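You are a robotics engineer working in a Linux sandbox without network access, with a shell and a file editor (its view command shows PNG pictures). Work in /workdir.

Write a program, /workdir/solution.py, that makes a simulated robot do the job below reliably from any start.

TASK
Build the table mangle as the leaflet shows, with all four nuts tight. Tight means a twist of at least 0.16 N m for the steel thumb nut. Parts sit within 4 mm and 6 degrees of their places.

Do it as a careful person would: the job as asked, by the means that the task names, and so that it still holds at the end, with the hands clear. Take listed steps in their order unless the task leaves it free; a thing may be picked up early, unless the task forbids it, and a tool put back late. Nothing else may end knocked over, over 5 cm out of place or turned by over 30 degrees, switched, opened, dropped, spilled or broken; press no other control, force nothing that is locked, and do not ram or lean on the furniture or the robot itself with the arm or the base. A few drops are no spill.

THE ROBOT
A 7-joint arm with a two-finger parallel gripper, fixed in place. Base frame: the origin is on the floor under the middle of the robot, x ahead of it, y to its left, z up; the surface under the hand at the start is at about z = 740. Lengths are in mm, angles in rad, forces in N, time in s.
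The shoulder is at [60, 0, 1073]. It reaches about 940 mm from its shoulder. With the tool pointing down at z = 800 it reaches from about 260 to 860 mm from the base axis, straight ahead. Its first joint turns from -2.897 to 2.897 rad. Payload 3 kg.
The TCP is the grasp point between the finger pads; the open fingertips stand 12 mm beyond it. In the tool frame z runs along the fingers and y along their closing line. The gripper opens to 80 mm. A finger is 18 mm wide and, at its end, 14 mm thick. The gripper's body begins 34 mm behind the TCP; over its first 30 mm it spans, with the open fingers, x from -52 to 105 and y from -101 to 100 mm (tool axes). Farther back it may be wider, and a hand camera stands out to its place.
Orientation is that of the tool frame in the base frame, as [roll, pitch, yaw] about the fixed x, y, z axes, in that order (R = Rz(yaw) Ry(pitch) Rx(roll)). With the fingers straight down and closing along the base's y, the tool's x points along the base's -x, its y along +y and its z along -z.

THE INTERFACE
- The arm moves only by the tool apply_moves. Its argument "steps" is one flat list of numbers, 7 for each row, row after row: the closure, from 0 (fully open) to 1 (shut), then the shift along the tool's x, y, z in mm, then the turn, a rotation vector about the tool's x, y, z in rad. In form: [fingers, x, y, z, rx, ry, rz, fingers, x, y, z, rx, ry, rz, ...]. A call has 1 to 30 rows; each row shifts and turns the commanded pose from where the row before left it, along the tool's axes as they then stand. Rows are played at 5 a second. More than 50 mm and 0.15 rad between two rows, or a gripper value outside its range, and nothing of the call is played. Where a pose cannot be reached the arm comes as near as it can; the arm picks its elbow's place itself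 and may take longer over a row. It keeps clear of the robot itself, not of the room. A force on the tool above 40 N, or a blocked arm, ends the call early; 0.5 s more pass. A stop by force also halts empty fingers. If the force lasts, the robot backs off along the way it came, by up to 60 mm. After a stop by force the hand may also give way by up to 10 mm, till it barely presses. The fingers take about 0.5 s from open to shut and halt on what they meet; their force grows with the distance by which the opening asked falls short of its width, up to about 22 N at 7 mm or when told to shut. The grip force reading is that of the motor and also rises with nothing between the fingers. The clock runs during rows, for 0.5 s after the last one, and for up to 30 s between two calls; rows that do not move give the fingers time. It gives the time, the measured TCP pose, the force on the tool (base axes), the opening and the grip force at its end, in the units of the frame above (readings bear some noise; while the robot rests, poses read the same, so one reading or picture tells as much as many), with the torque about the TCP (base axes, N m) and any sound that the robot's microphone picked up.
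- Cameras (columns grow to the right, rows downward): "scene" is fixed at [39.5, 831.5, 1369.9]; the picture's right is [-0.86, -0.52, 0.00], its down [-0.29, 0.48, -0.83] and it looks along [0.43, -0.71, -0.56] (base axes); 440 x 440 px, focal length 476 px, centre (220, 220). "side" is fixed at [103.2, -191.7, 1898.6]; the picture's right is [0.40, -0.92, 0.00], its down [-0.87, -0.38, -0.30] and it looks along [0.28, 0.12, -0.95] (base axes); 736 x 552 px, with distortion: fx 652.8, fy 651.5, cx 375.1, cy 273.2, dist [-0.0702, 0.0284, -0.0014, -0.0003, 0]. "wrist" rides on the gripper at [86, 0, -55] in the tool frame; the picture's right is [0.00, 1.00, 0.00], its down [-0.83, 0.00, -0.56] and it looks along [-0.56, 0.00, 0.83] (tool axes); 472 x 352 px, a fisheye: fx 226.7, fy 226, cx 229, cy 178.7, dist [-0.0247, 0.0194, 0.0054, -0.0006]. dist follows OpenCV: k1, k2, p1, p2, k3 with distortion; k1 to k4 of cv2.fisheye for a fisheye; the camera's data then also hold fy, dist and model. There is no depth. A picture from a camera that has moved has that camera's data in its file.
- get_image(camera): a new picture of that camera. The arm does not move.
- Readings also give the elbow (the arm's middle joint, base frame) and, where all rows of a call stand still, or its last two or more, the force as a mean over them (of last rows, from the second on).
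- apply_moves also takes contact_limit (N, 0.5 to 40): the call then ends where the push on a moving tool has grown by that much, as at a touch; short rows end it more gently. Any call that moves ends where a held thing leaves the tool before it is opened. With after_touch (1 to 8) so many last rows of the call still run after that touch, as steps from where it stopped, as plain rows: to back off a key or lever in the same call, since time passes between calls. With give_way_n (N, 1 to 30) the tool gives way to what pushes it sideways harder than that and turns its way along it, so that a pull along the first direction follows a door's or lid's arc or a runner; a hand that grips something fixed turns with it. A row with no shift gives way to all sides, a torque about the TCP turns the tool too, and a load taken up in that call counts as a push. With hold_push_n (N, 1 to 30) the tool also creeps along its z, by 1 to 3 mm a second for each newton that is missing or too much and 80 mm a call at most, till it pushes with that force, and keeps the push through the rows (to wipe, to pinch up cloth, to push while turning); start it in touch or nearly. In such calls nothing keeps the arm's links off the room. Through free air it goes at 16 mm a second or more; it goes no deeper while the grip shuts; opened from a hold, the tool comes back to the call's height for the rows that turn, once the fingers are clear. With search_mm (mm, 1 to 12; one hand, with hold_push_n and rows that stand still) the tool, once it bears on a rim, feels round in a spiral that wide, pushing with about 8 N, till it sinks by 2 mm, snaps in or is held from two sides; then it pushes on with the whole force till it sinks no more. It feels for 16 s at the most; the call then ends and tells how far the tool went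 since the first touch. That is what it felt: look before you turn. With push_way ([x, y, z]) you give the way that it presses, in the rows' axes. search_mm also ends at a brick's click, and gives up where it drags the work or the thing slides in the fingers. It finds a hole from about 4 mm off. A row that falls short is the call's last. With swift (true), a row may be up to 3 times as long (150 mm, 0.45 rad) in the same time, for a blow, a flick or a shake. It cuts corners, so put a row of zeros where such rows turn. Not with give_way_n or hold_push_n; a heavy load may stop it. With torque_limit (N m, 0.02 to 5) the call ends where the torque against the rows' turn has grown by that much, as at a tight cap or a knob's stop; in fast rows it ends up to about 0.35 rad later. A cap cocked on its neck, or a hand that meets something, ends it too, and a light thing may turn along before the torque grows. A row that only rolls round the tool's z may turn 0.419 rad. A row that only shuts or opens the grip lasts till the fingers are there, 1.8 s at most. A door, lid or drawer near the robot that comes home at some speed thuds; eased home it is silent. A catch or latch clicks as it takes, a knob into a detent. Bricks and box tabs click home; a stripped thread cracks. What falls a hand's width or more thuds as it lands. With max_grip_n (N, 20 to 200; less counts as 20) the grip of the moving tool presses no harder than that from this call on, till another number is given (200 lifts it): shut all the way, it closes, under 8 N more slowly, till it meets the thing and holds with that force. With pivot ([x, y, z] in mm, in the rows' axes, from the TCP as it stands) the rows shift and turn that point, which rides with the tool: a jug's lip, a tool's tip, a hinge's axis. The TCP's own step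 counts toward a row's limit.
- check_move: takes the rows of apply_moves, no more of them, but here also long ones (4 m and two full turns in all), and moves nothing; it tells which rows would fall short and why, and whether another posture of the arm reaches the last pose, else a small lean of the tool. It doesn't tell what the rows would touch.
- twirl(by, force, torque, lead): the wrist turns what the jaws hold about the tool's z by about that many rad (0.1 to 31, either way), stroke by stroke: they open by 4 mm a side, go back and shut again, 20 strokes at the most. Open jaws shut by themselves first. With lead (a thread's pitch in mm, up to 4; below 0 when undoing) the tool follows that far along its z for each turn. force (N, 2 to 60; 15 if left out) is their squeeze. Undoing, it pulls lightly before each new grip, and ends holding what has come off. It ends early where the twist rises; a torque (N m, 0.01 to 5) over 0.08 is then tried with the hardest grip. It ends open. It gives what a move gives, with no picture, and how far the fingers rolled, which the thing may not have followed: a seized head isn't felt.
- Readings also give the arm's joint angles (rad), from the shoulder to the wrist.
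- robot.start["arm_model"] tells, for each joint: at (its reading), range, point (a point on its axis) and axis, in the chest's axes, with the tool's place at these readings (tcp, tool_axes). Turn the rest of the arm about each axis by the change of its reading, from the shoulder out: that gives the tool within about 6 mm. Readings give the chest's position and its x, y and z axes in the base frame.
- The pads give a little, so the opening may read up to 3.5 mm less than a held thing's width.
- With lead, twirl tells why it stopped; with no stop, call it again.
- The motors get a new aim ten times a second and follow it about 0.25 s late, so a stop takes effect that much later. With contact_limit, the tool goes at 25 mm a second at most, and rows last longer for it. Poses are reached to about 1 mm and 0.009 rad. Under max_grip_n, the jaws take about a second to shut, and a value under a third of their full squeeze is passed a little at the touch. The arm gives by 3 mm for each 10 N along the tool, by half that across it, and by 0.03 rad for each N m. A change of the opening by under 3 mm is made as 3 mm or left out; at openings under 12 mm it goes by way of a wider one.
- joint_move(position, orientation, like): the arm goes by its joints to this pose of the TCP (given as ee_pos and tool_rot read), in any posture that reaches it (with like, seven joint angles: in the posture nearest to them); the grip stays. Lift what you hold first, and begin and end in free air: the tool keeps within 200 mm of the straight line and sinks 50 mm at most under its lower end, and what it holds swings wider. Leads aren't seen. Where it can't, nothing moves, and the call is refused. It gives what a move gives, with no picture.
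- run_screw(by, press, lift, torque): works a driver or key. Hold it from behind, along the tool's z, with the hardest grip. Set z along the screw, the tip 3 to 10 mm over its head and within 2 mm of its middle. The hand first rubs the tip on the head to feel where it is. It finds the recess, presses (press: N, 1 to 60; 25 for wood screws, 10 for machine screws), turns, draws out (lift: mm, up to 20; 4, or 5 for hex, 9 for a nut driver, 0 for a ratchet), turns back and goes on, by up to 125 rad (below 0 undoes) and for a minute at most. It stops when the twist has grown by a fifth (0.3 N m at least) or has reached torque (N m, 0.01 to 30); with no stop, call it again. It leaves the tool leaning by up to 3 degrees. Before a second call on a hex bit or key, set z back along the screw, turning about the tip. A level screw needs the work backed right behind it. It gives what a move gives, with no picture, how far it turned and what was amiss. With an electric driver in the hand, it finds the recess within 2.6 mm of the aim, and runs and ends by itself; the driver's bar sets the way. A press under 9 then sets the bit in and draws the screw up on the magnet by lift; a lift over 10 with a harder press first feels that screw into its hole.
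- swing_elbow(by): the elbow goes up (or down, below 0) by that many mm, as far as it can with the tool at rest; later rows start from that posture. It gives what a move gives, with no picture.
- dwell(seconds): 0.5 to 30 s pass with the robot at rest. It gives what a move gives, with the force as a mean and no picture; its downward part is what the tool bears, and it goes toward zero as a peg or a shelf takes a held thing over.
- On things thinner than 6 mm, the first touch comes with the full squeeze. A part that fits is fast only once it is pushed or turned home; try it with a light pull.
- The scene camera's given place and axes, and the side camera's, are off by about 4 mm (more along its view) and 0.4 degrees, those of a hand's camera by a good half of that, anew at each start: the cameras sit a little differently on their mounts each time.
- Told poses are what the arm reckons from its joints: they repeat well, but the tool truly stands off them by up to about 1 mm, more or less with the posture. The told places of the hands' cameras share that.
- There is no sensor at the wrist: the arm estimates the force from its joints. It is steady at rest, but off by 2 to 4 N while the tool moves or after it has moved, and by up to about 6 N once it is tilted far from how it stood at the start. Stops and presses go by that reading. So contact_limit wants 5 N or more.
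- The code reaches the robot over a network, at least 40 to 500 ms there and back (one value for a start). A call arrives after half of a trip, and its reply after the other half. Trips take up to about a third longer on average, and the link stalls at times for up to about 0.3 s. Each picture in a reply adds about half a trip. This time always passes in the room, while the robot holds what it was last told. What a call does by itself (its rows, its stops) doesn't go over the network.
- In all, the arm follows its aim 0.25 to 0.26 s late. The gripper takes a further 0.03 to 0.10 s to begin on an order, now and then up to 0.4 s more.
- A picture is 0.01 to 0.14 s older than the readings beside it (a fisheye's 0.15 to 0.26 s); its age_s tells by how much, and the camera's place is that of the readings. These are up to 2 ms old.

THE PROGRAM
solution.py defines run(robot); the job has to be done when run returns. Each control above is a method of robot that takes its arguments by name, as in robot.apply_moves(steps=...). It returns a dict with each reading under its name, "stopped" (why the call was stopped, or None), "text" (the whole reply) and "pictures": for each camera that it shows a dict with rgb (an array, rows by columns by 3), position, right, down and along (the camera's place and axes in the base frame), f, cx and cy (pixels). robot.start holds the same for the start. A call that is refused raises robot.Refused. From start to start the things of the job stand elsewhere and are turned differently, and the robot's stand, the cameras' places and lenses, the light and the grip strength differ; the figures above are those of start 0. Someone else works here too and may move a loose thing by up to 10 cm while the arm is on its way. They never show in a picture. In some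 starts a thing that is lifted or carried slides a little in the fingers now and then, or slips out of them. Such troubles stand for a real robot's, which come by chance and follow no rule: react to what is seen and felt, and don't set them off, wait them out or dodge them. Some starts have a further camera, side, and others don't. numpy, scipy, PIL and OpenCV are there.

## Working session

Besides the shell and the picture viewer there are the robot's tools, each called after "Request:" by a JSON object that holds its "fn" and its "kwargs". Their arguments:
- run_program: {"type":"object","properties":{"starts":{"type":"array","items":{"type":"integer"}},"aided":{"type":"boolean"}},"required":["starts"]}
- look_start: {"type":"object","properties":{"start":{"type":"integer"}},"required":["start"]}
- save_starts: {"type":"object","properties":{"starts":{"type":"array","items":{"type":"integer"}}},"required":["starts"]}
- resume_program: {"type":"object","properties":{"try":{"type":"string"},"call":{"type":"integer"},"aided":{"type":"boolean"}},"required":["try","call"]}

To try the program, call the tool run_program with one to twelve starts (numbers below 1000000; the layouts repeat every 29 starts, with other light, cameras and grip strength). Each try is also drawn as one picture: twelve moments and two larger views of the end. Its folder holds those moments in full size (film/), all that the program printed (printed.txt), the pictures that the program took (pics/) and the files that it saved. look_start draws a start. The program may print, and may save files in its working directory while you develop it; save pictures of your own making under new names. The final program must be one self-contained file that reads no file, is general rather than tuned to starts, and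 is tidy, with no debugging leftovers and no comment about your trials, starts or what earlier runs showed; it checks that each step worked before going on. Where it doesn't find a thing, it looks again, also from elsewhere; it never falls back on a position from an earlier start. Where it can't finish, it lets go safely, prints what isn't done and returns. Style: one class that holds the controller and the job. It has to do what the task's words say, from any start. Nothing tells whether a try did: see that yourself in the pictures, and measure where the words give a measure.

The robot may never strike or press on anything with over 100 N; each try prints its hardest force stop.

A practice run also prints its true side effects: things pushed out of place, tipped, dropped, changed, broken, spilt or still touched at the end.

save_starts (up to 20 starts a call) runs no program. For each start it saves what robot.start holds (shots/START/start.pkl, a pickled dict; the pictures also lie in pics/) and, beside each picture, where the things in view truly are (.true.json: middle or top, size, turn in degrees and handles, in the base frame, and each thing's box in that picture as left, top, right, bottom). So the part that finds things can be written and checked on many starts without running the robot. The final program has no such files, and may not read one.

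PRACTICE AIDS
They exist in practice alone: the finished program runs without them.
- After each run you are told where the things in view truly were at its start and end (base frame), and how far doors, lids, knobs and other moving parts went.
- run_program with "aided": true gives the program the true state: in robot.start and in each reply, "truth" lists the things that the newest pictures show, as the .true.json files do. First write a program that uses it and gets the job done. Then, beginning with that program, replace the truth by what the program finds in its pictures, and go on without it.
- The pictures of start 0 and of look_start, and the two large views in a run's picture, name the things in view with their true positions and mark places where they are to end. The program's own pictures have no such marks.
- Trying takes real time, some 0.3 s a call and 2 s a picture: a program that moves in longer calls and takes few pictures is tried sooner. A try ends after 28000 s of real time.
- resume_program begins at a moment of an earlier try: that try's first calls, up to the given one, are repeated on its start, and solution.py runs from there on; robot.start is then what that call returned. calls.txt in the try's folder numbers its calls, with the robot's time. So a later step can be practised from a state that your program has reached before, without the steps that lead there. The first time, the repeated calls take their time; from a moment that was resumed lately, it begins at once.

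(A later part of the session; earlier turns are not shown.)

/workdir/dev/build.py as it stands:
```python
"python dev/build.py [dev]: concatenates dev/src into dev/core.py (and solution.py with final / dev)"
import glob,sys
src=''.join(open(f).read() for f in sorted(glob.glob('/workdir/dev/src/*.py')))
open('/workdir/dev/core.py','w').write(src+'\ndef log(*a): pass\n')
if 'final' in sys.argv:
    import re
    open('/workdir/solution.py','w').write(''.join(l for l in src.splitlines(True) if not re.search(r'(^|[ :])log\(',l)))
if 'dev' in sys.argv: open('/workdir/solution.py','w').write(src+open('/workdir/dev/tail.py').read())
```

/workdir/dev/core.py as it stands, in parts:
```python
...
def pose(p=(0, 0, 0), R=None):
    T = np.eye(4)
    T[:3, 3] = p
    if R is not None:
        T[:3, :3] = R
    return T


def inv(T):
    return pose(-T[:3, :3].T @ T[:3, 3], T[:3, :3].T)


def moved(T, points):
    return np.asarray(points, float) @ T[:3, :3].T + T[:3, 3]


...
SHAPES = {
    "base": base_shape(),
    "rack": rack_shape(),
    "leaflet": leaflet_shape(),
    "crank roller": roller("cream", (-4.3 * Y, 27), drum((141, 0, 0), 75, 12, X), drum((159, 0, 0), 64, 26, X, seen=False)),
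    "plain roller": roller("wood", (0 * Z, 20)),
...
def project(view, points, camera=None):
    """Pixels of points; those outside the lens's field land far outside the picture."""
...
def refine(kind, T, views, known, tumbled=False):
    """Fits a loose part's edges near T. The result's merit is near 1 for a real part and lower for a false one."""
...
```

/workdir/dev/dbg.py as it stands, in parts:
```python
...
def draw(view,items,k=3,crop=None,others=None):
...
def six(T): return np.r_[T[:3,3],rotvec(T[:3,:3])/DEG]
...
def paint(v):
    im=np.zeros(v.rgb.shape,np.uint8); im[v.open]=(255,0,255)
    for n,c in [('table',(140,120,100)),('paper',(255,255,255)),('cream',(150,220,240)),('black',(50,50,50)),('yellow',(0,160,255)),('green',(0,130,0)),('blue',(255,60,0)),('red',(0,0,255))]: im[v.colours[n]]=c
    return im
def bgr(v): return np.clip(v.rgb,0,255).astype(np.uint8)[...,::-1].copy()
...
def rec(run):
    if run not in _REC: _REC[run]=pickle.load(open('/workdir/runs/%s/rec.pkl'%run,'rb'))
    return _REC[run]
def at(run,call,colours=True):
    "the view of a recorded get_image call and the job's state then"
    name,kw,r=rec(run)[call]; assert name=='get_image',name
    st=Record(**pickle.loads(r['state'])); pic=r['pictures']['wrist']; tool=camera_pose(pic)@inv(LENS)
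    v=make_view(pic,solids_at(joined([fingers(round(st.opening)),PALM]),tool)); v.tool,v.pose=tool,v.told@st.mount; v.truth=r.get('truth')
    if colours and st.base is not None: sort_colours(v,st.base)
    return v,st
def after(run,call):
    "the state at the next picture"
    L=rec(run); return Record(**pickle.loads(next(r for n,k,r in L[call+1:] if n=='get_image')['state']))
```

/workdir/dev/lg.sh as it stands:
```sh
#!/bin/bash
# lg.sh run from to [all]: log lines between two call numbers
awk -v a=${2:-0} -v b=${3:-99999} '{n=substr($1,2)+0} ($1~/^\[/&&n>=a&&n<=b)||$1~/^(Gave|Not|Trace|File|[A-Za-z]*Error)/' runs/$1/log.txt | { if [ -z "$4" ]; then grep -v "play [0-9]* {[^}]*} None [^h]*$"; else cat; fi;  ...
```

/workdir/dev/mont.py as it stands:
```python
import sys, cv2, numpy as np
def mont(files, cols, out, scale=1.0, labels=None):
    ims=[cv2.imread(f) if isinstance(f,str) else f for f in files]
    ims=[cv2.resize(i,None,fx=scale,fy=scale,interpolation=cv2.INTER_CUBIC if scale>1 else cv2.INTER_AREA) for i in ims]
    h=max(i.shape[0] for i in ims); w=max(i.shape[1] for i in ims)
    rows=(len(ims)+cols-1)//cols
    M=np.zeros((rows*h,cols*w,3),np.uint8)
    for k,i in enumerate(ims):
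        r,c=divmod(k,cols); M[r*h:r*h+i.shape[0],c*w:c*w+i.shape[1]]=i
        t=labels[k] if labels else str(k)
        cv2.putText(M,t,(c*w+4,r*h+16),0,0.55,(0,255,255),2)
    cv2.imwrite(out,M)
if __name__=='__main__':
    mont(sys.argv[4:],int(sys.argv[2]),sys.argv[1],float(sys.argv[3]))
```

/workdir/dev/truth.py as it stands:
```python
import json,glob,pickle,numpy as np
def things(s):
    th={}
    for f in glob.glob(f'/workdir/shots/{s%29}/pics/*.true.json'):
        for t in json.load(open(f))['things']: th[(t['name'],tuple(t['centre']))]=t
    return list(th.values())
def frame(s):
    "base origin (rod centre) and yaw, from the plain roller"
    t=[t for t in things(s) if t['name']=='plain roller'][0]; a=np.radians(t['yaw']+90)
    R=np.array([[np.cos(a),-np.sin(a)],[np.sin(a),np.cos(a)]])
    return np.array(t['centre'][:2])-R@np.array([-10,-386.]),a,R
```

```bash
cd /workdir; cat > dev/t50.py <<'E'
from dbg import *
run='022_start312'
ims=[]
for c in (701,705,744):
    v,st=at(run,c)
    nut=[t for t in after(run,701).loose if t.kind=='thumb nut']
    nut=[t for t in st.loose if t.kind=='thumb nut'] or nut
    T=nut[0].pose
    r=refine('thumb nut',T,[v],st.fixed)
    print(c,r.score,r.count,r.merit,six(r.pose))
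    ims+= [draw(v,[(SHAPES['thumb nut'],r.pose)],k=4,crop=110)]
    p=project(v,r.pose[:3,3]); x,y=np.clip(p-55,0,(472-110,352-110)).astype(int)
    ims+=[cv2.resize(paint(v)[y:y+110,x:x+110],None,fx=4,fy=4,interpolation=cv2.INTER_NEAREST)]
cv2.imwrite('/workdir/dev/o.png',np.vstack([np.hstack(ims[0::2]),np.hstack(ims[1::2])]))
v,st=at(run,705); cv2.imwrite('/workdir/dev/o2.png',cv2.resize(bgr(v),None,fx=2,fy=2))
E
python dev/t50.py
```

```text
701 0.7809850170347552 60.22966946667727 0.9854951543697529 [228.04 197.2  748.32   0.     0.   -35.29]
705 0.534080677756021 60.16450999663332 0.6076347705133971 [228.8  198.82 748.3    0.     0.   -35.23]
744 0.49844097782273794 60.16654496529809 0.5639984404358299 [ 229.57  198.79  748.23   -0.     -0.   -162.21]
```

View /workdir/dev/o.png

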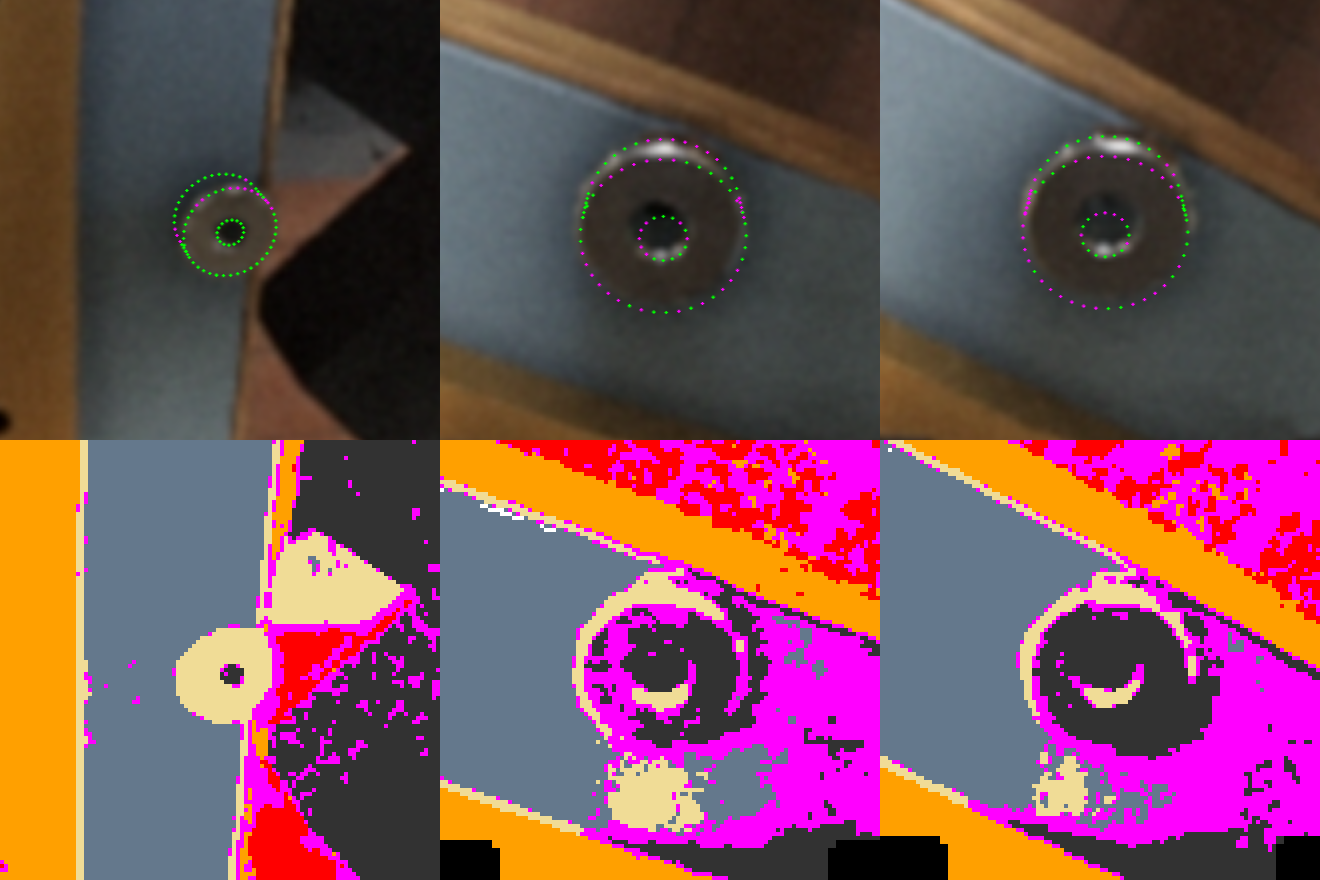

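```bash
cd /workdir; for r in runs/020* runs/022*; do awk -v r=$r '/TAKE/{k=$3" "$4} /gone/{g=$0} /hover/{ if ($3<0.95 || $4<0.6) print r,k,$0}' $r/log.txt; done | grep -v 022_start312 | cut -c1-140; echo; dev/lg.sh 022_start309 0 200 | tail -60
```

```text
runs/020_start0 black bearing [74] hover -0.43 0.01 [ 0.2 -0.2 -0. ]
runs/020_start0 cream bearing [195] hover 0.90 0.73 [0.4 0.3 0.1]
runs/020_start0 cream bearing [218] hover 0.92 0.76 [-0.   0.3  0.1]
runs/020_start0 thumb nut [468] hover 0.87 0.59 [0.2 0.4 0. ]
runs/020_start0 thumb nut [493] hover 0.92 0.61 [0.2 1.  0. ]
runs/020_start0 thumb nut [521] hover 0.91 0.59 [-0.8  0.7 -0. ]
runs/020_start15 thumb nut [175] hover 0.91 0.72 [0.3 0.3 0.1]
runs/020_start15 cream bearing [190] hover 0.94 0.75 [-0.4  0.   0. ]
runs/020_start15 thumb nut [467] hover 0.92 0.60 [0.9 0.9 0.1]
runs/020_start15 thumb nut [516] hover 0.93 0.62 [-0.4  0.7 -0. ]
runs/020_start15 thumb nut [553] hover 0.94 0.63 [0.7 0.7 0.1]
runs/020_start27 black bearing [128] hover 0.91 0.82 [ 0.5  0.  -0.1]
runs/020_start27 drip pan [151] hover -0.38 0.07 [ 0.9  0.  -0. ]
runs/020_start27 thumb nut [504] hover 0.94 0.63 [0.4 0.3 0. ]
runs/020_start27 thumb nut [552] hover 0.93 0.62 [-0.3 -0.  -0. ]
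runs/020_start3 drip pan [122] hover -0.19 0.09 [-4.4 -2.5 -0. ]
runs/020_start3 cream bearing [216] hover 0.90 0.77 [-0.7  0.9  0.1]
runs/020_start3 red buffer [312] hover 0.85 0.75 [-0.1  0.1  0. ]
runs/020_start3 red buffer [358] hover 0.64 0.76 [0.  0.3 0. ]
runs/020_start3 red buffer [370] hover 0.79 0.72 [-0.2  0.2  0. ]
runs/020_start3 red buffer [393] hover 0.88 0.75 [0.3 1.3 0.1]
runs/020_start3 thumb nut [459] hover 0.87 0.67 [ 0.9  0.5 -0. ]
runs/020_start3 thumb nut [479] hover 0.92 0.60 [ 0.8  0.2 -0. ]
runs/020_start3 thumb nut [506] hover 0.92 0.60 [0.6 0.  0. ]
runs/020_start3 thumb nut [533] hover 0.78 0.64 [0.1 0.2 0. ]
runs/020_start3 thumb nut [556] hover 0.84 0.66 [-1.3  1.   0. ]
runs/020_start6 red buffer [352] hover 0.86 0.76 [-0.1 -0.   0. ]
runs/020_start6 red buffer [396] hover 0.90 0.79 [-0.6  0.2  0.1]
runs/020_start6 red buffer [417] hover -0.43 0.00 [0. 0. 0.]
runs/020_start6 red buffer [421] hover -0.36 0.09 [-1.7 -0.2  0. ]
runs/020_start6 thumb nut [549] hover 0.93 0.62 [ 0.2 -0.2  0. ]
runs/020_start6 thumb nut [576] hover 0.92 0.61 [2.  0.6 0.1]
runs/020_start6 thumb nut [599] hover 0.84 0.62 [1.  0.5 0. ]
runs/022_start300 drip pan [179] hover 0.82 0.62 [ 2.8 -4.7 -0.1]
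runs/022_start300 drip pan [211] hover 0.70 0.52 [-0.3  0.2  0. ]
runs/022_start300 drip pan [251] hover 0.90 0.84 [-0.9 -0.3  1.8]
runs/022_start301 drip pan [118] hover -0.39 0.02 [-0.7  0.7 -0. ]
runs/022_start301 thumb nut [475] hover 0.94 0.62 [0.5 0.5 0. ]
runs/022_start301 thumb nut [502] hover 0.92 0.60 [1.1 0.3 0. ]
runs/022_start301 thumb nut [525] hover 0.91 0.59 [0.7 0.2 0. ]
runs/022_start303 cream bearing [180] hover 0.93 0.75 [-0.4  0.1 -0.2]
runs/022_start303 thumb nut [505] hover 0.92 0.61 [ 0.5 -0.  -0. ]
runs/022_start303 thumb nut [557] hover 0.94 0.67 [ 0.2  0.2 -0. ]
runs/022_start303 thumb nut [571] hover 0.91 0.59 [ 0.5 -0.2 -0. ]
runs/022_start306 cream bearing [174] hover 0.93 0.71 [-0.  -0.7  0.1]
runs/022_start306 thumb nut [501] hover 0.88 0.56 [-1.2 -0.5  0. ]
runs/022_start306 thumb nut [553] hover 0.93 0.62 [-1.4 -1.1  0.1]
runs/022_start306 thumb nut [590] hover 0.90 0.58 [-0.6 -0.6  0. ]
runs/022_start308 black bearing [115] hover -0.30 0.14 [-1.4 -0.3  0. ]
runs/022_start308 black bearing [122] hover 0.03 0.19 [-1.9  0.6 -0. ]
runs/022_start308 cream bearing [265] hover 0.93 0.77 [-0.4 -1.  -0.3]
runs/022_start308 thumb nut [580] hover 0.88 0.60 [-1.4  0.3  0. ]
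runs/022_start308 thumb nut [603] hover 0.93 0.65 [ 0.1  0.1 -0. ]
runs/022_start308 thumb nut [617] hover 0.89 0.57 [ 0.4 -0.2  0. ]
runs/022_start309 drip pan [172] hover 0.93 0.63 [-0.7  0.3  0.3]
runs/022_start309 crank roller [237] hover -0.02 0.85 [ 1.1 -1.1  0.9]
runs/022_start310 cream bearing [220] hover 0.92 0.80 [-0.2  0.3  0.3]
runs/022_start310 red buffer [414] hover 0.93 0.70 [0.1 0.  0. ]
runs/022_start310 thumb nut [481] hover 0.92 0.61 [ 0.2 -0.1  0. ]
runs/022_start310 thumb nut [529] hover 0.53 0.61 [0.3 0.1 0.1]
runs/022_start310 thumb nut [541] hover 0.85 0.61 [0.2 0.4 0.1]
runs/022_start310 thumb nut [564] hover 0.93 0.62 [ 0.4 -0.1  0.1]
runs/022_start311 drip pan [186] hover 0.94 0.70 [ 0.1 -0.1  0.2]
runs/022_start311 red buffer [376] hover 0.69 0.78 [0.3 0.3 0. ]
runs/022_start311 red buffer [388] hover 0.83 0.76 [ 0.2  0.3 -0. ]
runs/022_start311 red buffer [410] hover 0.81 0.79 [0.3 0.2 0. ]
runs/022_start311 red buffer [431] hover 0.86 0.74 [-0. -0.  0.]
runs/022_start311 red buffer [453] hover 0.93 0.74 [ 0.6 -0.3  0. ]
runs/022_start311 thumb nut [536] hover 0.92 0.60 [ 0.4 -0.5  0. ]
runs/022_start314 drip pan [146] hover 0.88 0.63 [-0.4 -1.9  0.2]
runs/022_start315 thumb nut [58] hover 0.93 0.66 [-0.   0.2 -0. ]
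runs/022_start315 red buffer [348] hover 0.80 0.74 [-0.7  0.3  0. ]
runs/022_start315 red buffer [370] hover -0.43 0.00 [0. 0. 0.]
runs/022_start315 red buffer [405] hover 0.86 0.73 [ 0.4 -0.   0. ]
runs/022_start315 thumb nut [514] hover 0.90 0.58 [-0.   0.4  0. ]
runs/022_start315 thumb nut [593] hover 0.93 0.62 [-0.6  1.  -0.1]
runs/022_start318 cream bearing [163] hover 0.93 0.72 [-0.3  0.4  0.2]
runs/022_start318 thumb nut [494] hover 0.91 0.59 [ 0.  -0.8  0. ]
runs/022_start318 thumb nut [533] hover 0.93 0.62 [-0.2  0.5  0.1]

[54] found red buffer 1.21 False [234.7 660. 748.9] [0. 0. 1.]
[54] found red buffer 1.20 False [178.9 698.3 748.8] [0. 0. 1.]
[54] found cream bearing 1.18 False [491.6 551.1 760.9] [0. 0. 1.]
[54] found cream bearing 1.20 False [391.7 674.1 760.9] [0. 0. 1.]
[54] found black bearing 1.17 False [198.1 818.5 752.6] [0. 0. 1.]
[54] found black bearing 1.24 False [86.3 679.8 752.9] [0. 0. 1.]
[54] found thumb nut 1.18 False [601.2 511.4 748.2] [0. 0. 1.]
[54] found thumb nut 1.17 False [736.9 235.1 747.8] [0. 0. 1.]
[54] found thumb nut 1.13 False [641.9 76.4 747.7] [0. 0. 1.]
[54] found thumb nut 1.08 False [561.9 36.6 747.8] [0. 0. 1.]
[54] STEP 0 black bearing clock 56.5
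[54] CLEAR cream bearing
[54] TAKE cream bearing [110.6 99.1 20.7] w 24.0 38 lean 0 cost 5.7
[58] hover 1.13 0.78 [-1.5 -0.4 -0. ]
[65] LAY cream bearing [10. 320. 19.8] [0. 0. 1.]
[69] TAKE black bearing [-101.7 318.7 12.7] w 24.0 38 lean 0 cost 0.5
[72] hover 1.14 0.80 [-0.5 -0.8 -0.4]
[80] hold 0.71 n102 [-0.5 0.5 0.1] [0. -0.5 0. ]
[80] slid 0.71 n102 [-0.5 0.5 0.1] [-0. -0.5 0. ]
[80] base 0.67 n241 [-1. -0.2 -0.1]
[82] let go at 22.991907078171266
[83] play 30 L12 row 9: TOUCH [304.5 603.2 904.4] [0.1 0.6 61.2] 23.8 [-1.5, 0.2, 0.3]
[84] feel None [0.4 0.5 -79.4] [0.5, -0.1, -79.8]
[91] seat 0.67 first 0.67 rest 0.31 n118 [0.1 0.5 -1.5] 0.3 deg match 0.8
[91] STEP 1 black bearing clock 138.8
[91] TAKE black bearing [75.5 338. 12.4] w 76.0 80 lean 15 cost 8.1
[94] hover 1.01 0.84 [-0.1 0.5 -0.1]
[103] LAY black bearing [-70. 320. 11.8] [0. 0. 1.]
[107] TAKE black bearing [-70. 320. 11.8] w 24.0 38 lean 0 cost 0.1
[111] hover 1.15 0.81 [-1.5 0.2 0.2]
[118] play 26 {} row 21: the held thing left the tool [431.9 516.7 937.6] [-29.2 68.6 -4.2] 0.0 [-0.6, 0.7, -0.6] heard: thud
[118] setback in install
[118] SETBACK row 21: the held thing left the tool
[126] found black bearing 0.98 True [367.5 553.9 768.7] [-0.1 1. 0.3]
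[126] TAKE black bearing [8.5 31. 28.5] w 76.0 80 lean 27 cost 14.1
[129] hover 1.06 0.69 [-0.4 -1. -1.4]
[137] LAY black bearing [-130. -160. 11.8] [0. 0. 1.]
[141] TAKE black bearing [-130. -160. 11.8] w 24.0 38 lean 0 cost 0.4
[145] unwound [0.7 -0.2 0.1 2.3 0. 1. -0. ] [-1. -0.9 0.7] None
[148] hover 1.01 0.72 [0.1 0.7 0.2]
[156] hold 0.65 n101 [0.3 0.5 -0.2] [-0. -0.6 0. ]
[156] slid 0.65 n101 [0.4 0.5 -0.3] [-0. -0.6 0. ]
[156] base 0.73 n202 [0.1 0. 0. ]
[160] let go at 23.56527587646167
[168] seat 0.67 first 0.67 rest 0.51 n115 [0.7 0. 0.8] 2.4 deg match 0.7
[168] STEP 2 drip pan clock 279.0
[168] TAKE drip pan [-159.8 133.8 8.9] w 60.0 74 lean 0 cost 0.0
[172] hover 0.93 0.63 [-0.7 0.3 0.3]
[182] hold 0.57 n117 [0.2 0.6 -0.3] [-0. 0.1 -0.2]
[182] slid 0.68 n116 [0.6 0.4 -1.4] [-0. -1.3 0.2]
[182] base 0.52 n11 [0. -0.1 0. ]
[187] hold 0.65 n117 [-0.4 -0.1 -0.5] [0. -0.1 -0. ]
[187] slid 0.66 n116 [-0.4 -0.1 -0.7] [0. 0.1 0. ]
[187] base 0.54 n54 [0.2 -0.3 -0.1]
[191] laid at 1.0 [0.4 0.2 2.3]
[197] seat 0.69 first 0.69 rest 0.67 n77 [0.7 -1. 0.2] 0.7 deg match 0.0
[197] STEP 3 crank roller clock 329.0
[197] TAKE crank roller [-9. -276. 44.3] w 40.0 54 lean 0 cost 0.1
Gave up: no crank roller was found.
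Not built in: crank roller, cream bearing, cream bearing, plain roller, pressure pad, pressure pad, red buffer, red buffer, red buffer, red buffer, brass bridge, brass br
```

```bash
cd /workdir; dev/lg.sh 022_start309 197 300 a | head -90
```

```text
[197] seat 0.69 first 0.69 rest 0.67 n77 [0.7 -1. 0.2] 0.7 deg match 0.0
[197] STEP 3 crank roller clock 329.0
[197] TAKE crank roller [-9. -276. 44.3] w 40.0 54 lean 0 cost 0.1
[198] play 3 {} None [344.5 487.3 974.3] [0.2 0.1 -0.4] 53.8 [0.1, 0.6, -1.6]
[200] play 11 {} None [563.6 315.6 842.3] [0.4 0.1 -0.2] 53.8 [-0.7, 0.5, -0.1]
[201] hover 1.07 0.76 [-0.3 -0.6 -0.4]
[202] play 4 {} None [562.7 314.4 819.8] [-0.1 -0.5 -0.2] 53.8 [-0.9, 1.6, -1.1]
[203] play 2 {} None [562.6 314.3 820. ] [-0.2 -0.6 -0. ] 53.8 [-1.0, 0.9, -1.6]
[204] play 10 L12 None [563.4 314.9 786.6] [0.5 -0.1 -0.4] 53.8 [-0.8, 0.1, -2.3]
[205] play 5 L10 None [563.4 315. 782.1] [0.5 -0. 0.1] 53.8 [-0.4, -0.7, -1.0]
[206] play 3 {'max_grip_n': 200} None [563.4 314.9 782.1] [0.5 -0.1 0.1] 39.3 [1.3, 0.3, -1.3]
[207] play 5 {} None [563. 314.8 811.4] [0.2 -0.1 -0.6] 39.3 [-1.7, 1.7, -5.9]
[209] play 17 {} None [375.7 534.5 942.1] [0.6 0.3 0.8] 39.3 [0.0, 0.4, -6.5]
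[210] hold 0.77 n89 [0.1 0.5 -0.4] [0. 0.8 0.1]
[210] slid 0.74 n84 [0.4 0.5 -0.4] [0. 0.8 0.1]
[210] base 0.49 n33 [0.3 0.1 0. ]
[211] play 2 {} None [375.9 533.6 941.5] [0.8 -0.3 0.7] 39.3 [-0.7, 2.1, -7.5]
[212] play 2 {} None [374.5 533.9 940.4] [-0.6 0. -0.4] 39.3 [-1.0, 1.8, -6.2]
[213] play 2 {} None [374.6 533.9 940.4] [-0.5 0. -0.4] 39.3 [-1.0, 1.8, -6.1]
[214] play 30 L12 None [374.6 535. 854.1] [-0.5 1.1 1.8] 39.3 [-1.5, 0.3, -6.3]
[215] play 9 L12 None [374.4 534.9 830.7] [-0.7 1. 1.9] 39.3 [-1.0, 0.6, -6.7]
[216] hold 0.79 n91 [0. -0. -0.] [0. 0.3 0. ]
[216] slid 0.79 n91 [0. -0. 0.] [0. 0.4 0. ]
[216] base 0.54 n50 [0.1 0.1 -0. ]
[217] play 2 {} None [374.1 535.3 827.5] [-0.8 1.5 1.9] 39.3 [-1.5, 0.8, -5.5]
[218] play 2 {} None [374.4 534.5 826.8] [-0.5 0.7 1.2] 39.3 [-1.2, 0.4, -5.7]
[219] play 2 {} None [374.6 533.5 826.2] [-0.3 -0.3 0.6] 39.3 [-1.3, 0.9, -5.1]
[220] play 22 L10 row 20: TOUCH [375.6 534. 802.3] [0.7 0.2 6.7] 38.9 [-1.2, 1.1, -3.7]
[220] laid at 0.0 [0.7 0.2 6.7]
[221] play 3 {} None [374.9 533.4 802.4] [0. -0.4 0.1] 47.2 [-1.2, 1.5, -1.3]
[222] play 9 {} None [375.1 533.1 882.2] [0.2 -0.7 -0.1] 47.2 [-1.4, -1.1, -1.3]
[223] play 3 {} None [375.1 533.1 882.2] [0.2 -0.7 -0.1] 79.9 [-1.4, -1.2, -1.2]
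[225] play 15 {} None [344.8 486.2 974.8] [0.4 -0.8 -0.4] 79.9 [0.1, -1.1, -0.9]
[226] seat 0.78 first 0.40 rest 0.78 n253 [-0.6 -1. 8.6] 2.3 deg match 0.5
[228] play 15 {} None [348. 561.5 975.1] [-0.1 0.2 -0.1] 79.9 [-1.9, 0.9, 0.1]
[229] seat 0.74 first 0.49 rest 0.74 n485 [0. -0.1 7.6] 2.7 deg match 0.8
[231] play 28 {} None [418.6 490.6 975.1] [-0. 0.1 -0.1] 79.9 [-1.7, 0.0, -1.5]
[232] seat 0.73 first 0.54 rest 0.73 n717 [0.2 0.6 7.5] 3.0 deg match 0.8
[232] SETBACK the crank roller is not on its seat
[233] play 2 {} None [418.1 489.9 985. ] [-0.4 -0.2 -0.4] 79.9 [-1.3, 0.2, -1.6]
[233] TAKE crank roller [0.2 0.6 65.5] w 40.0 54 lean 3 cost 0.9
[234] play 3 {} None [418.1 489.9 985. ] [-0.4 -0.2 -0.4] 54.1 [-1.3, 0.2, -1.6]
[236] play 6 {} None [389.4 520.4 863.7] [0.1 0.3 -0.6] 54.1 [-2.2, 0.4, -0.1]
[237] hover -0.02 0.85 [1.1 -1.1 0.9]
[237] SETBACK the crank roller is not where it was
[238] play 2 {} None [389.3 520.6 874.2] [-0. -0. -0.2] 54.1 [-1.1, 1.7, 0.4]
[239] play 3 {} None [389.3 520.6 874.2] [-0. -0. -0.2] 79.9 [-1.2, 1.6, 0.4]
[241] play 13 {} None [400.5 554.3 922.1] [0.1 -0.4 -0.1] 79.9 [-1.2, 0.9, -2.0]
[244] play 14 {} None [354.4 543.7 921.9] [-0.3 -0.1 -0.3] 79.9 [-1.5, 0.0, 0.2]
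[247] play 26 {} None [411.5 509.5 922.2] [0.2 0.4 -0. ] 79.9 [-1.0, 1.3, -1.7]
[250] play 30 {} None [372.8 500.1 922.5] [-0.2 -0.2 0.3] 79.9 [-1.9, -0.9, -1.1]
[252] play 8 {} None [365.9 497.7 922.9] [0.3 -0.4 0.7] 79.9 [-1.1, 2.2, -0.6]
[255] play 27 {} None [168.6 557.9 981.8] [-0.3 -0. -0. ] 79.9 [-1.0, 0.6, -1.4]
[258] play 9 {} None [-42.6 708. 980.9] [-0.4 0.2 0.8] 79.9 [-2.9, -0.5, -1.7]
[261] play 8 {} None [115.9 816.6 962.4] [0.4 0.2 0.3] 79.9 [-0.5, -0.2, -1.2]
[264] play 9 {} None [319.8 667.1 980.5] [-0.3 0. 0.4] 79.9 [-1.0, 1.1, -1.4]
[267] play 10 {} None [578.2 492.9 982.1] [0. -0.5 0.2] 79.9 [-2.1, 0.7, -1.0]
[270] play 10 {} None [735.5 249.7 981. ] [-0.4 -0.6 0.8] 79.9 [-2.0, 0.6, -0.4]
[273] play 7 {} None [625.8 99.2 982.3] [-0.8 0.7 0.4] 79.9 [-0.5, 1.7, 0.6]
[276] play 11 {} None [408.4 324.2 982. ] [-0. 0.5 0.2] 79.9 [-0.3, -0.3, -2.1]
[279] play 22 {} None [132.6 550.1 931.1] [0.3 0.9 -0.6] 79.9 [-1.2, -0.6, 0.4]
[282] play 10 {} None [-82.4 750.3 931. ] [0.5 0.1 -0.7] 79.9 [-2.1, 0.4, 0.1]
[285] play 8 {} None [126.8 832.8 915.7] [0.7 0.7 -0.6] 79.9 [-1.8, 1.3, -0.2]
[288] play 10 {} None [306.2 725.4 931.5] [0.6 1.4 -0.1] 79.9 [-1.2, -0.2, -0.6]
[291] play 11 {} None [543.4 507.9 931.9] [0.2 0.4 0.3] 79.9 [-0.6, -0.4, -0.5]
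[294] play 10 {} None [768.8 299.3 931.4] [0. 0.2 -0.3] 79.9 [-1.2, 0.0, -1.0]
[297] play 8 {} None [605.9 130.1 931.1] [0.6 0.5 -0.6] 79.9 [-0.8, 2.1, -0.7]
[300] play 11 {} None [374.2 338.3 931.7] [0.5 0.1 -0. ] 79.9 [-1.6, -0.5, -0.7]
Gave up: no crank roller was found.
Not built in: crank roller, cream bearing, cream bearing, plain roller, pressure pad, pressure pad, red buffer, red buffer, red buffer, red buffer, brass bridge, brass br
```

```bash
cd /workdir; cat > dev/t51.py <<'E'
from dbg import *
run='022_start309'
ims=[]
for c in (168,197,216,226,229,232):
    v,st=at(run,c)
    ims.append(cv2.resize(bgr(v),None,fx=1.4,fy=1.4,interpolation=cv2.INTER_CUBIC))
    print(c,[(t['name'],np.round(moved(inv(st.base),t['centre']),1).tolist(),t.get('yaw'),t.get('size')) for t in v.truth if np.linalg.norm(moved(inv(st.base),t['centre'])[:2])<125])
cv2.imwrite('/workdir/dev/o.png',np.vstack([np.hstack(ims[0:3]),np.hstack(ims[3:])]))
E
python dev/t51.py
```

```text
168 [('black bearing', [-0.3, 109.2, 51.8], 136.0, [24.0, 76.0, 24.0]), ('black bearing', [0.7, -110.7, 51.8], 136.0, [24.0, 76.0, 24.0]), ('cream bearing', [95.4, -59.6, 19.8], -147.0, [24.0, 76.0, 40.0])]
197 [('black bearing', [-0.3, 109.2, 51.8], 136.0, [24.0, 76.0, 24.0]), ('black bearing', [0.7, -110.7, 51.8], 136.0, [24.0, 76.0, 24.0]), ('cream bearing', [95.4, -59.6, 19.8], -147.0, [24.0, 76.0, 40.0]), ('drip pan', [1.3, -1.1, 20.8], 135.0, [170.0, 60.0, 18.0])]
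216 [('black bearing', [-0.3, 109.2, 51.8], 136.0, [24.0, 76.0, 24.0]), ('black bearing', [0.7, -110.7, 51.8], 136.0, [24.0, 76.0, 24.0]), ('cream bearing', [95.4, -59.6, 19.8], -147.0, [24.0, 76.0, 40.0]), ('crank roller', [1.3, -20.9, 91.8], -135.0, [76.0, 76.0, 300.0]), ('drip pan', [1.3, -1.1, 20.8], 135.0, [170.0, 60.0, 18.0])]
226 [('black bearing', [1.8, 109.9, 51.8], 135.0, [24.0, 76.0, 24.0]), ('black bearing', [1.4, -111.4, 51.8], 136.0, [24.0, 76.0, 24.0]), ('cream bearing', [95.4, -59.6, 19.8], -147.0, [24.0, 76.0, 40.0]), ('crank roller', [0.6, -23.0, 65.8], -136.0, [76.0, 76.0, 300.0]), ('drip pan', [1.3, -1.1, 20.8], 135.0, [170.0, 60.0, 18.0])]
229 [('black bearing', [1.8, 109.9, 51.8], 135.0, [24.0, 76.0, 24.0]), ('black bearing', [1.4, -111.4, 51.8], 136.0, [24.0, 76.0, 24.0]), ('cream bearing', [95.4, -59.6, 19.8], -147.0, [24.0, 76.0, 40.0]), ('crank roller', [0.6, -23.0, 65.8], -136.0, [76.0, 76.0, 300.0]), ('drip pan', [1.3, -1.1, 20.8], 135.0, [170.0, 60.0, 18.0])]
232 [('black bearing', [1.8, 109.9, 51.8], 135.0, [24.0, 76.0, 24.0]), ('black bearing', [1.4, -111.4, 51.8], 136.0, [24.0, 76.0, 24.0]), ('cream bearing', [95.4, -59.6, 19.8], -147.0, [24.0, 76.0, 40.0]), ('crank roller', [0.6, -23.0, 65.8], -136.0, [76.0, 76.0, 300.0]), ('drip pan', [1.3, -1.1, 20.8], 135.0, [170.0, 60.0, 18.0])]
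```

View /workdir/dev/o.png

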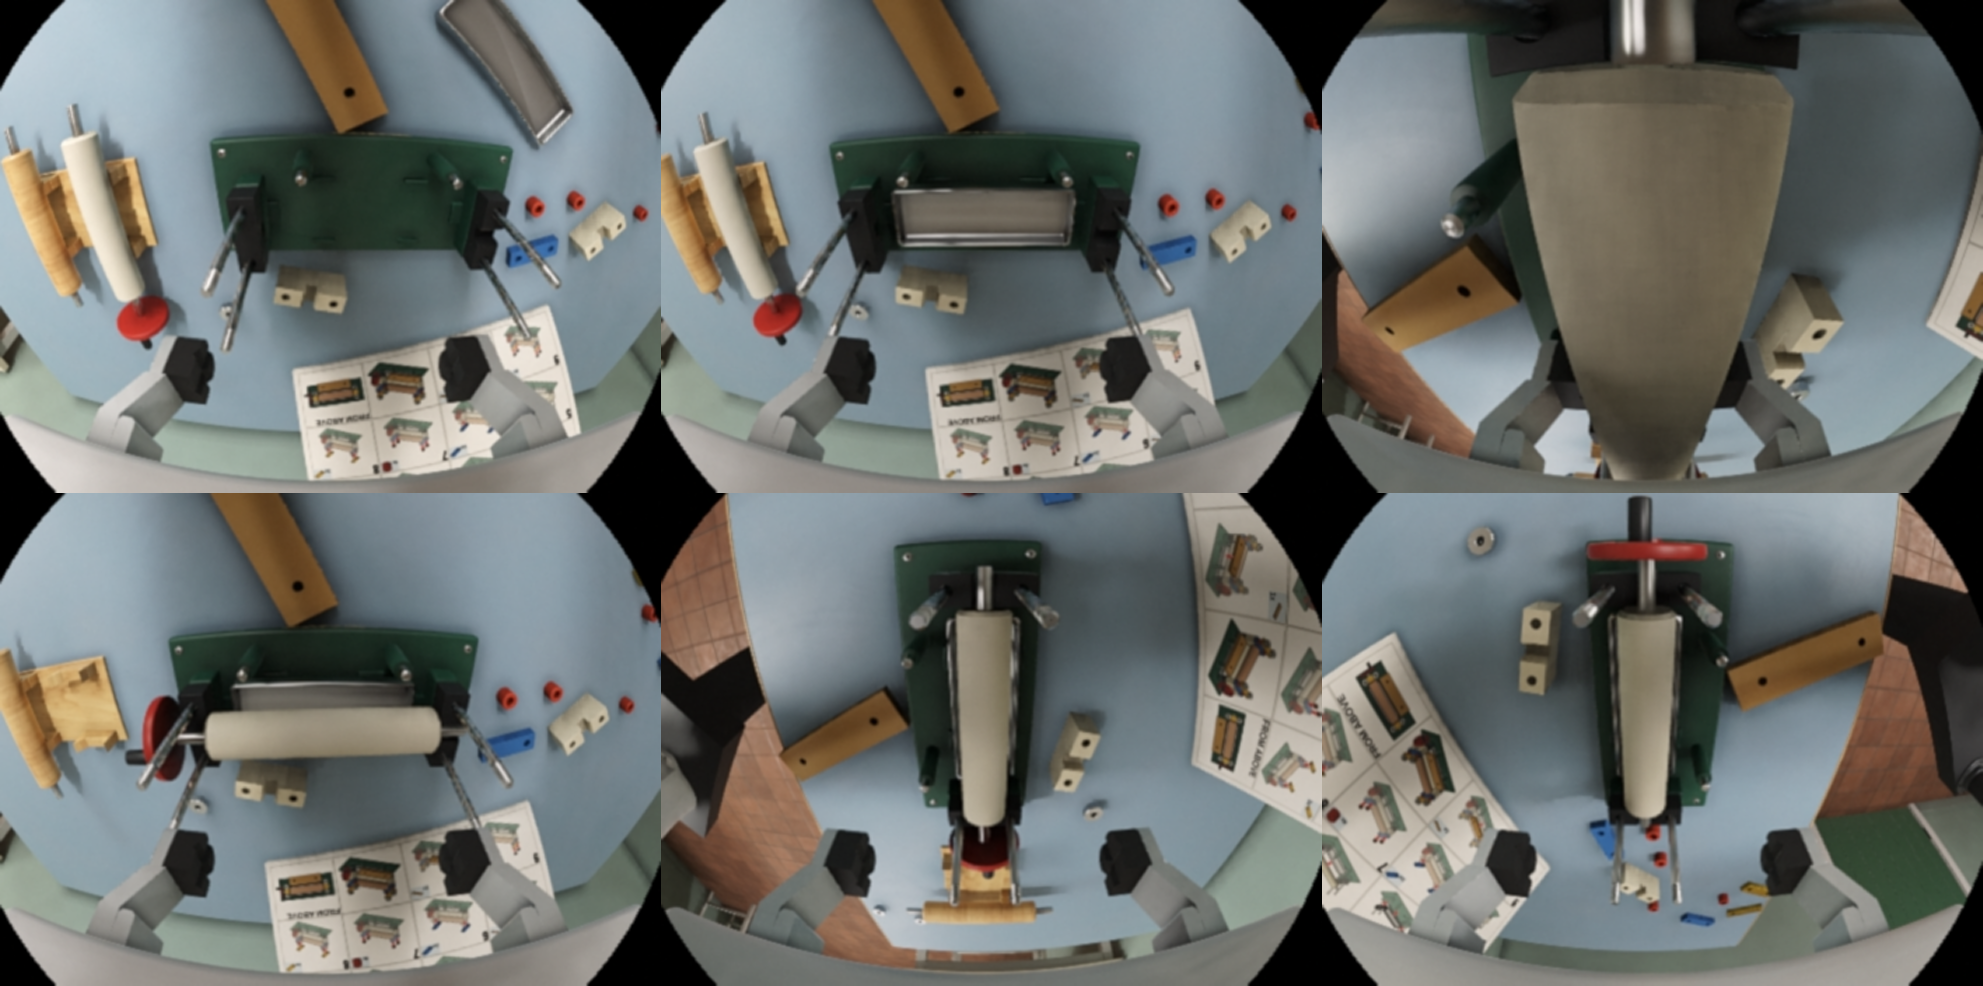

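```bash
cd /workdir; dev/lg.sh 022_start309 116 150 a | cut -c1-150; cat > dev/t52.py <<'E'
from dbg import *
run='022_start309'
ims=[];ims2=[]
L=rec(run)
for c in [i for i in range(119,170) if L[i][0]=='get_image']:
    v,st=at(run,c)
    t=[t for t in v.truth if t['name']=='black bearing' and np.linalg.norm(moved(inv(st.base),t['centre'])[:2]-(0,110))>10]
    print(c,t)
    if not t: continue
    p=project(v,np.array(t[0]['centre'])); x,y=np.clip(p-70,0,(472-140,352-140)).astype(int)
    im=np.clip((v.rgb[y:y+140,x:x+140]/255)**0.55*300,0,255).astype(np.uint8)[...,::-1]
    ims.append(cv2.resize(im,None,fx=3,fy=3,interpolation=cv2.INTER_CUBIC))
while len(ims)%3: ims.append(0*ims[0])
cv2.imwrite('/workdir/dev/o.png',np.vstack([np.hstack(ims[i:i+3]) for i in range(0,len(ims),3)]))
E
python dev/t52.py
```

```text
[116] play 5 {} None [106.2 702.9 788.7] [-0.1 -0.3 0.5] 23.8 [-0.9, 0.5, -1.5]
[118] play 26 {} row 21: the held thing left the tool [431.9 516.7 937.6] [-29.2 68.6 -4.2] 0.0 [-0.6, 0.7, -0.6] heard: thud
[118] setback in install
[118] SETBACK row 21: the held thing left the tool
[119] play 2 {} None [432. 516.8 947.5] [0.1 0.1 -0.1] 0.0 [-1.9, 1.0, -0.9]
[120] play 3 {} None [432. 516.8 947.4] [0.1 0.1 -0.2] 79.5 [-2.0, 1.0, -0.8]
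[122] play 5 {} None [451. 543.9 922. ] [-0.3 0.2 -0.2] 79.5 [-0.5, 1.1, -2.5]
[125] play 14 {} None [405.4 536.4 922.2] [0.5 0.3 -0. ] 79.5 [-1.9, 2.0, 0.2]
[126] found black bearing 0.98 True [367.5 553.9 768.7] [-0.1 1. 0.3]
[126] TAKE black bearing [8.5 31. 28.5] w 76.0 80 lean 27 cost 14.1
[128] play 12 {} None [391.3 568.6 848.5] [0.7 0.2 0.7] 79.5 [-0.3, 0.9, -1.9]
[129] hover 1.06 0.69 [-0.4 -1. -1.4]
[130] play 4 {} None [384.5 558.5 826.7] [-0.1 -0.7 0.3] 79.5 [1.2, 2.0, -2.8]
[131] play 2 {} None [384.4 558.6 826.7] [-0.2 -0.6 0.3] 79.5 [1.1, 2.1, -2.8]
[132] play 10 L12 None [369.9 552.8 796.8] [-0.5 0.1 -0.5] 79.5 [1.5, 2.4, -1.5]
[133] play 5 L10 None [367.7 552. 792.6] [-0.6 0.2 -0.3] 79.5 [0.5, 2.0, -3.4]
[134] play 3 {'max_grip_n': 200} None [367.7 552. 792.7] [-0.6 0.2 -0.2] 74.6 [0.3, 2.2, -3.1]
[135] play 5 {} None [380.8 557.5 819.4] [-0.4 -0.1 0.1] 74.6 [0.6, 1.7, -3.8]
[137] play 19 {} None [383.6 307.7 783.8] [-0.1 0.3 0.2] 74.6 [-3.2, 0.1, 1.7]
[137] LAY black bearing [-130. -160. 11.8] [0. 0. 1.]
[138] play 3 {} None [383.6 307.2 770.3] [-0.1 -0.2 -0.3] 74.6 [-1.6, -0.1, 0.1]
[139] play 9 L10 None [383.5 307.7 759.7] [-0.2 0.3 1.1] 74.6 [-0.2, 0.5, 4.3]
[140] play 3 {} None [383.5 307.8 758.7] [-0.2 0.4 0.1] 79.9 [-1.1, -0.1, 2.4]
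[141] play 7 {} None [345.3 285.4 799.5] [-0.2 -0.1 0.1] 79.9 [-3.0, 0.6, 2.3]
[141] TAKE black bearing [-130. -160. 11.8] w 24.0 38 lean 0 cost 0.4
[142] play 3 {} None [345.3 285.4 799.5] [-0.2 -0.1 0.1] 38.3 [-2.9, 0.6, 2.2]
[144] play 25 {} None [391.2 331.7 1060.5] [-1.1 -0.7 0.5] 38.3 [-3.7, -0.7, -0.6]
[145] unwound [0.7 -0.2 0.1 2.3 0. 1. -0. ] [-1. -0.9 0.7] None
[147] play 13 {} None [403.4 321.1 817.4] [-0.8 0.3 -0.6] 38.3 [-1.2, 0.9, -1.6]
[148] hover 1.01 0.72 [0.1 0.7 0.2]
[149] play 4 {} None [404.5 321.7 796.1] [0.2 0.2 -0.2] 38.3 [-1.3, 0.7, -0.3]
[150] play 10 L12 None [404.1 322.3 762.8] [-0.2 0.8 -0.5] 38.3 [0.1, 0.7, 0.8]
Gave up: no crank roller was found.
Not built in: crank roller, cream bearing, cream bearing, plain roller, pressure pad, pressure pad, red buffer, red buffer, red buffer, red buffer, br
123 [{'name': 'black bearing', 'centre': [368.0, 554.0, 767.0], 'size': [24.0, 76.0, 24.0], 'yaw': -154.0, 'tilt': 105, 'foot_top_z': [752.0, 782.0]}]
126 [{'name': 'black bearing', 'centre': [368.0, 554.0, 767.0], 'size': [24.0, 76.0, 24.0], 'yaw': -154.0, 'tilt': 105, 'foot_top_z': [752.0, 782.0]}]
129 [{'name': 'black bearing', 'centre': [368.0, 554.0, 767.0], 'size': [24.0, 76.0, 24.0], 'yaw': -154.0, 'tilt': 105, 'foot_top_z': [752.0, 782.0]}]
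148 []
156 [{'name': 'black bearing', 'centre': [462.0, 447.0, 935.0], 'size': [24.0, 76.0, 24.0], 'yaw': 135.0, 'tilt': 180, 'foot_top_z': [922.0, 947.0]}]
168 [{'name': 'black bearing', 'centre': [462.0, 448.0, 792.0], 'size': [24.0, 76.0, 24.0], 'yaw': 136.0, 'tilt': 180, 'foot_top_z': [780.0, 804.0]}]
```

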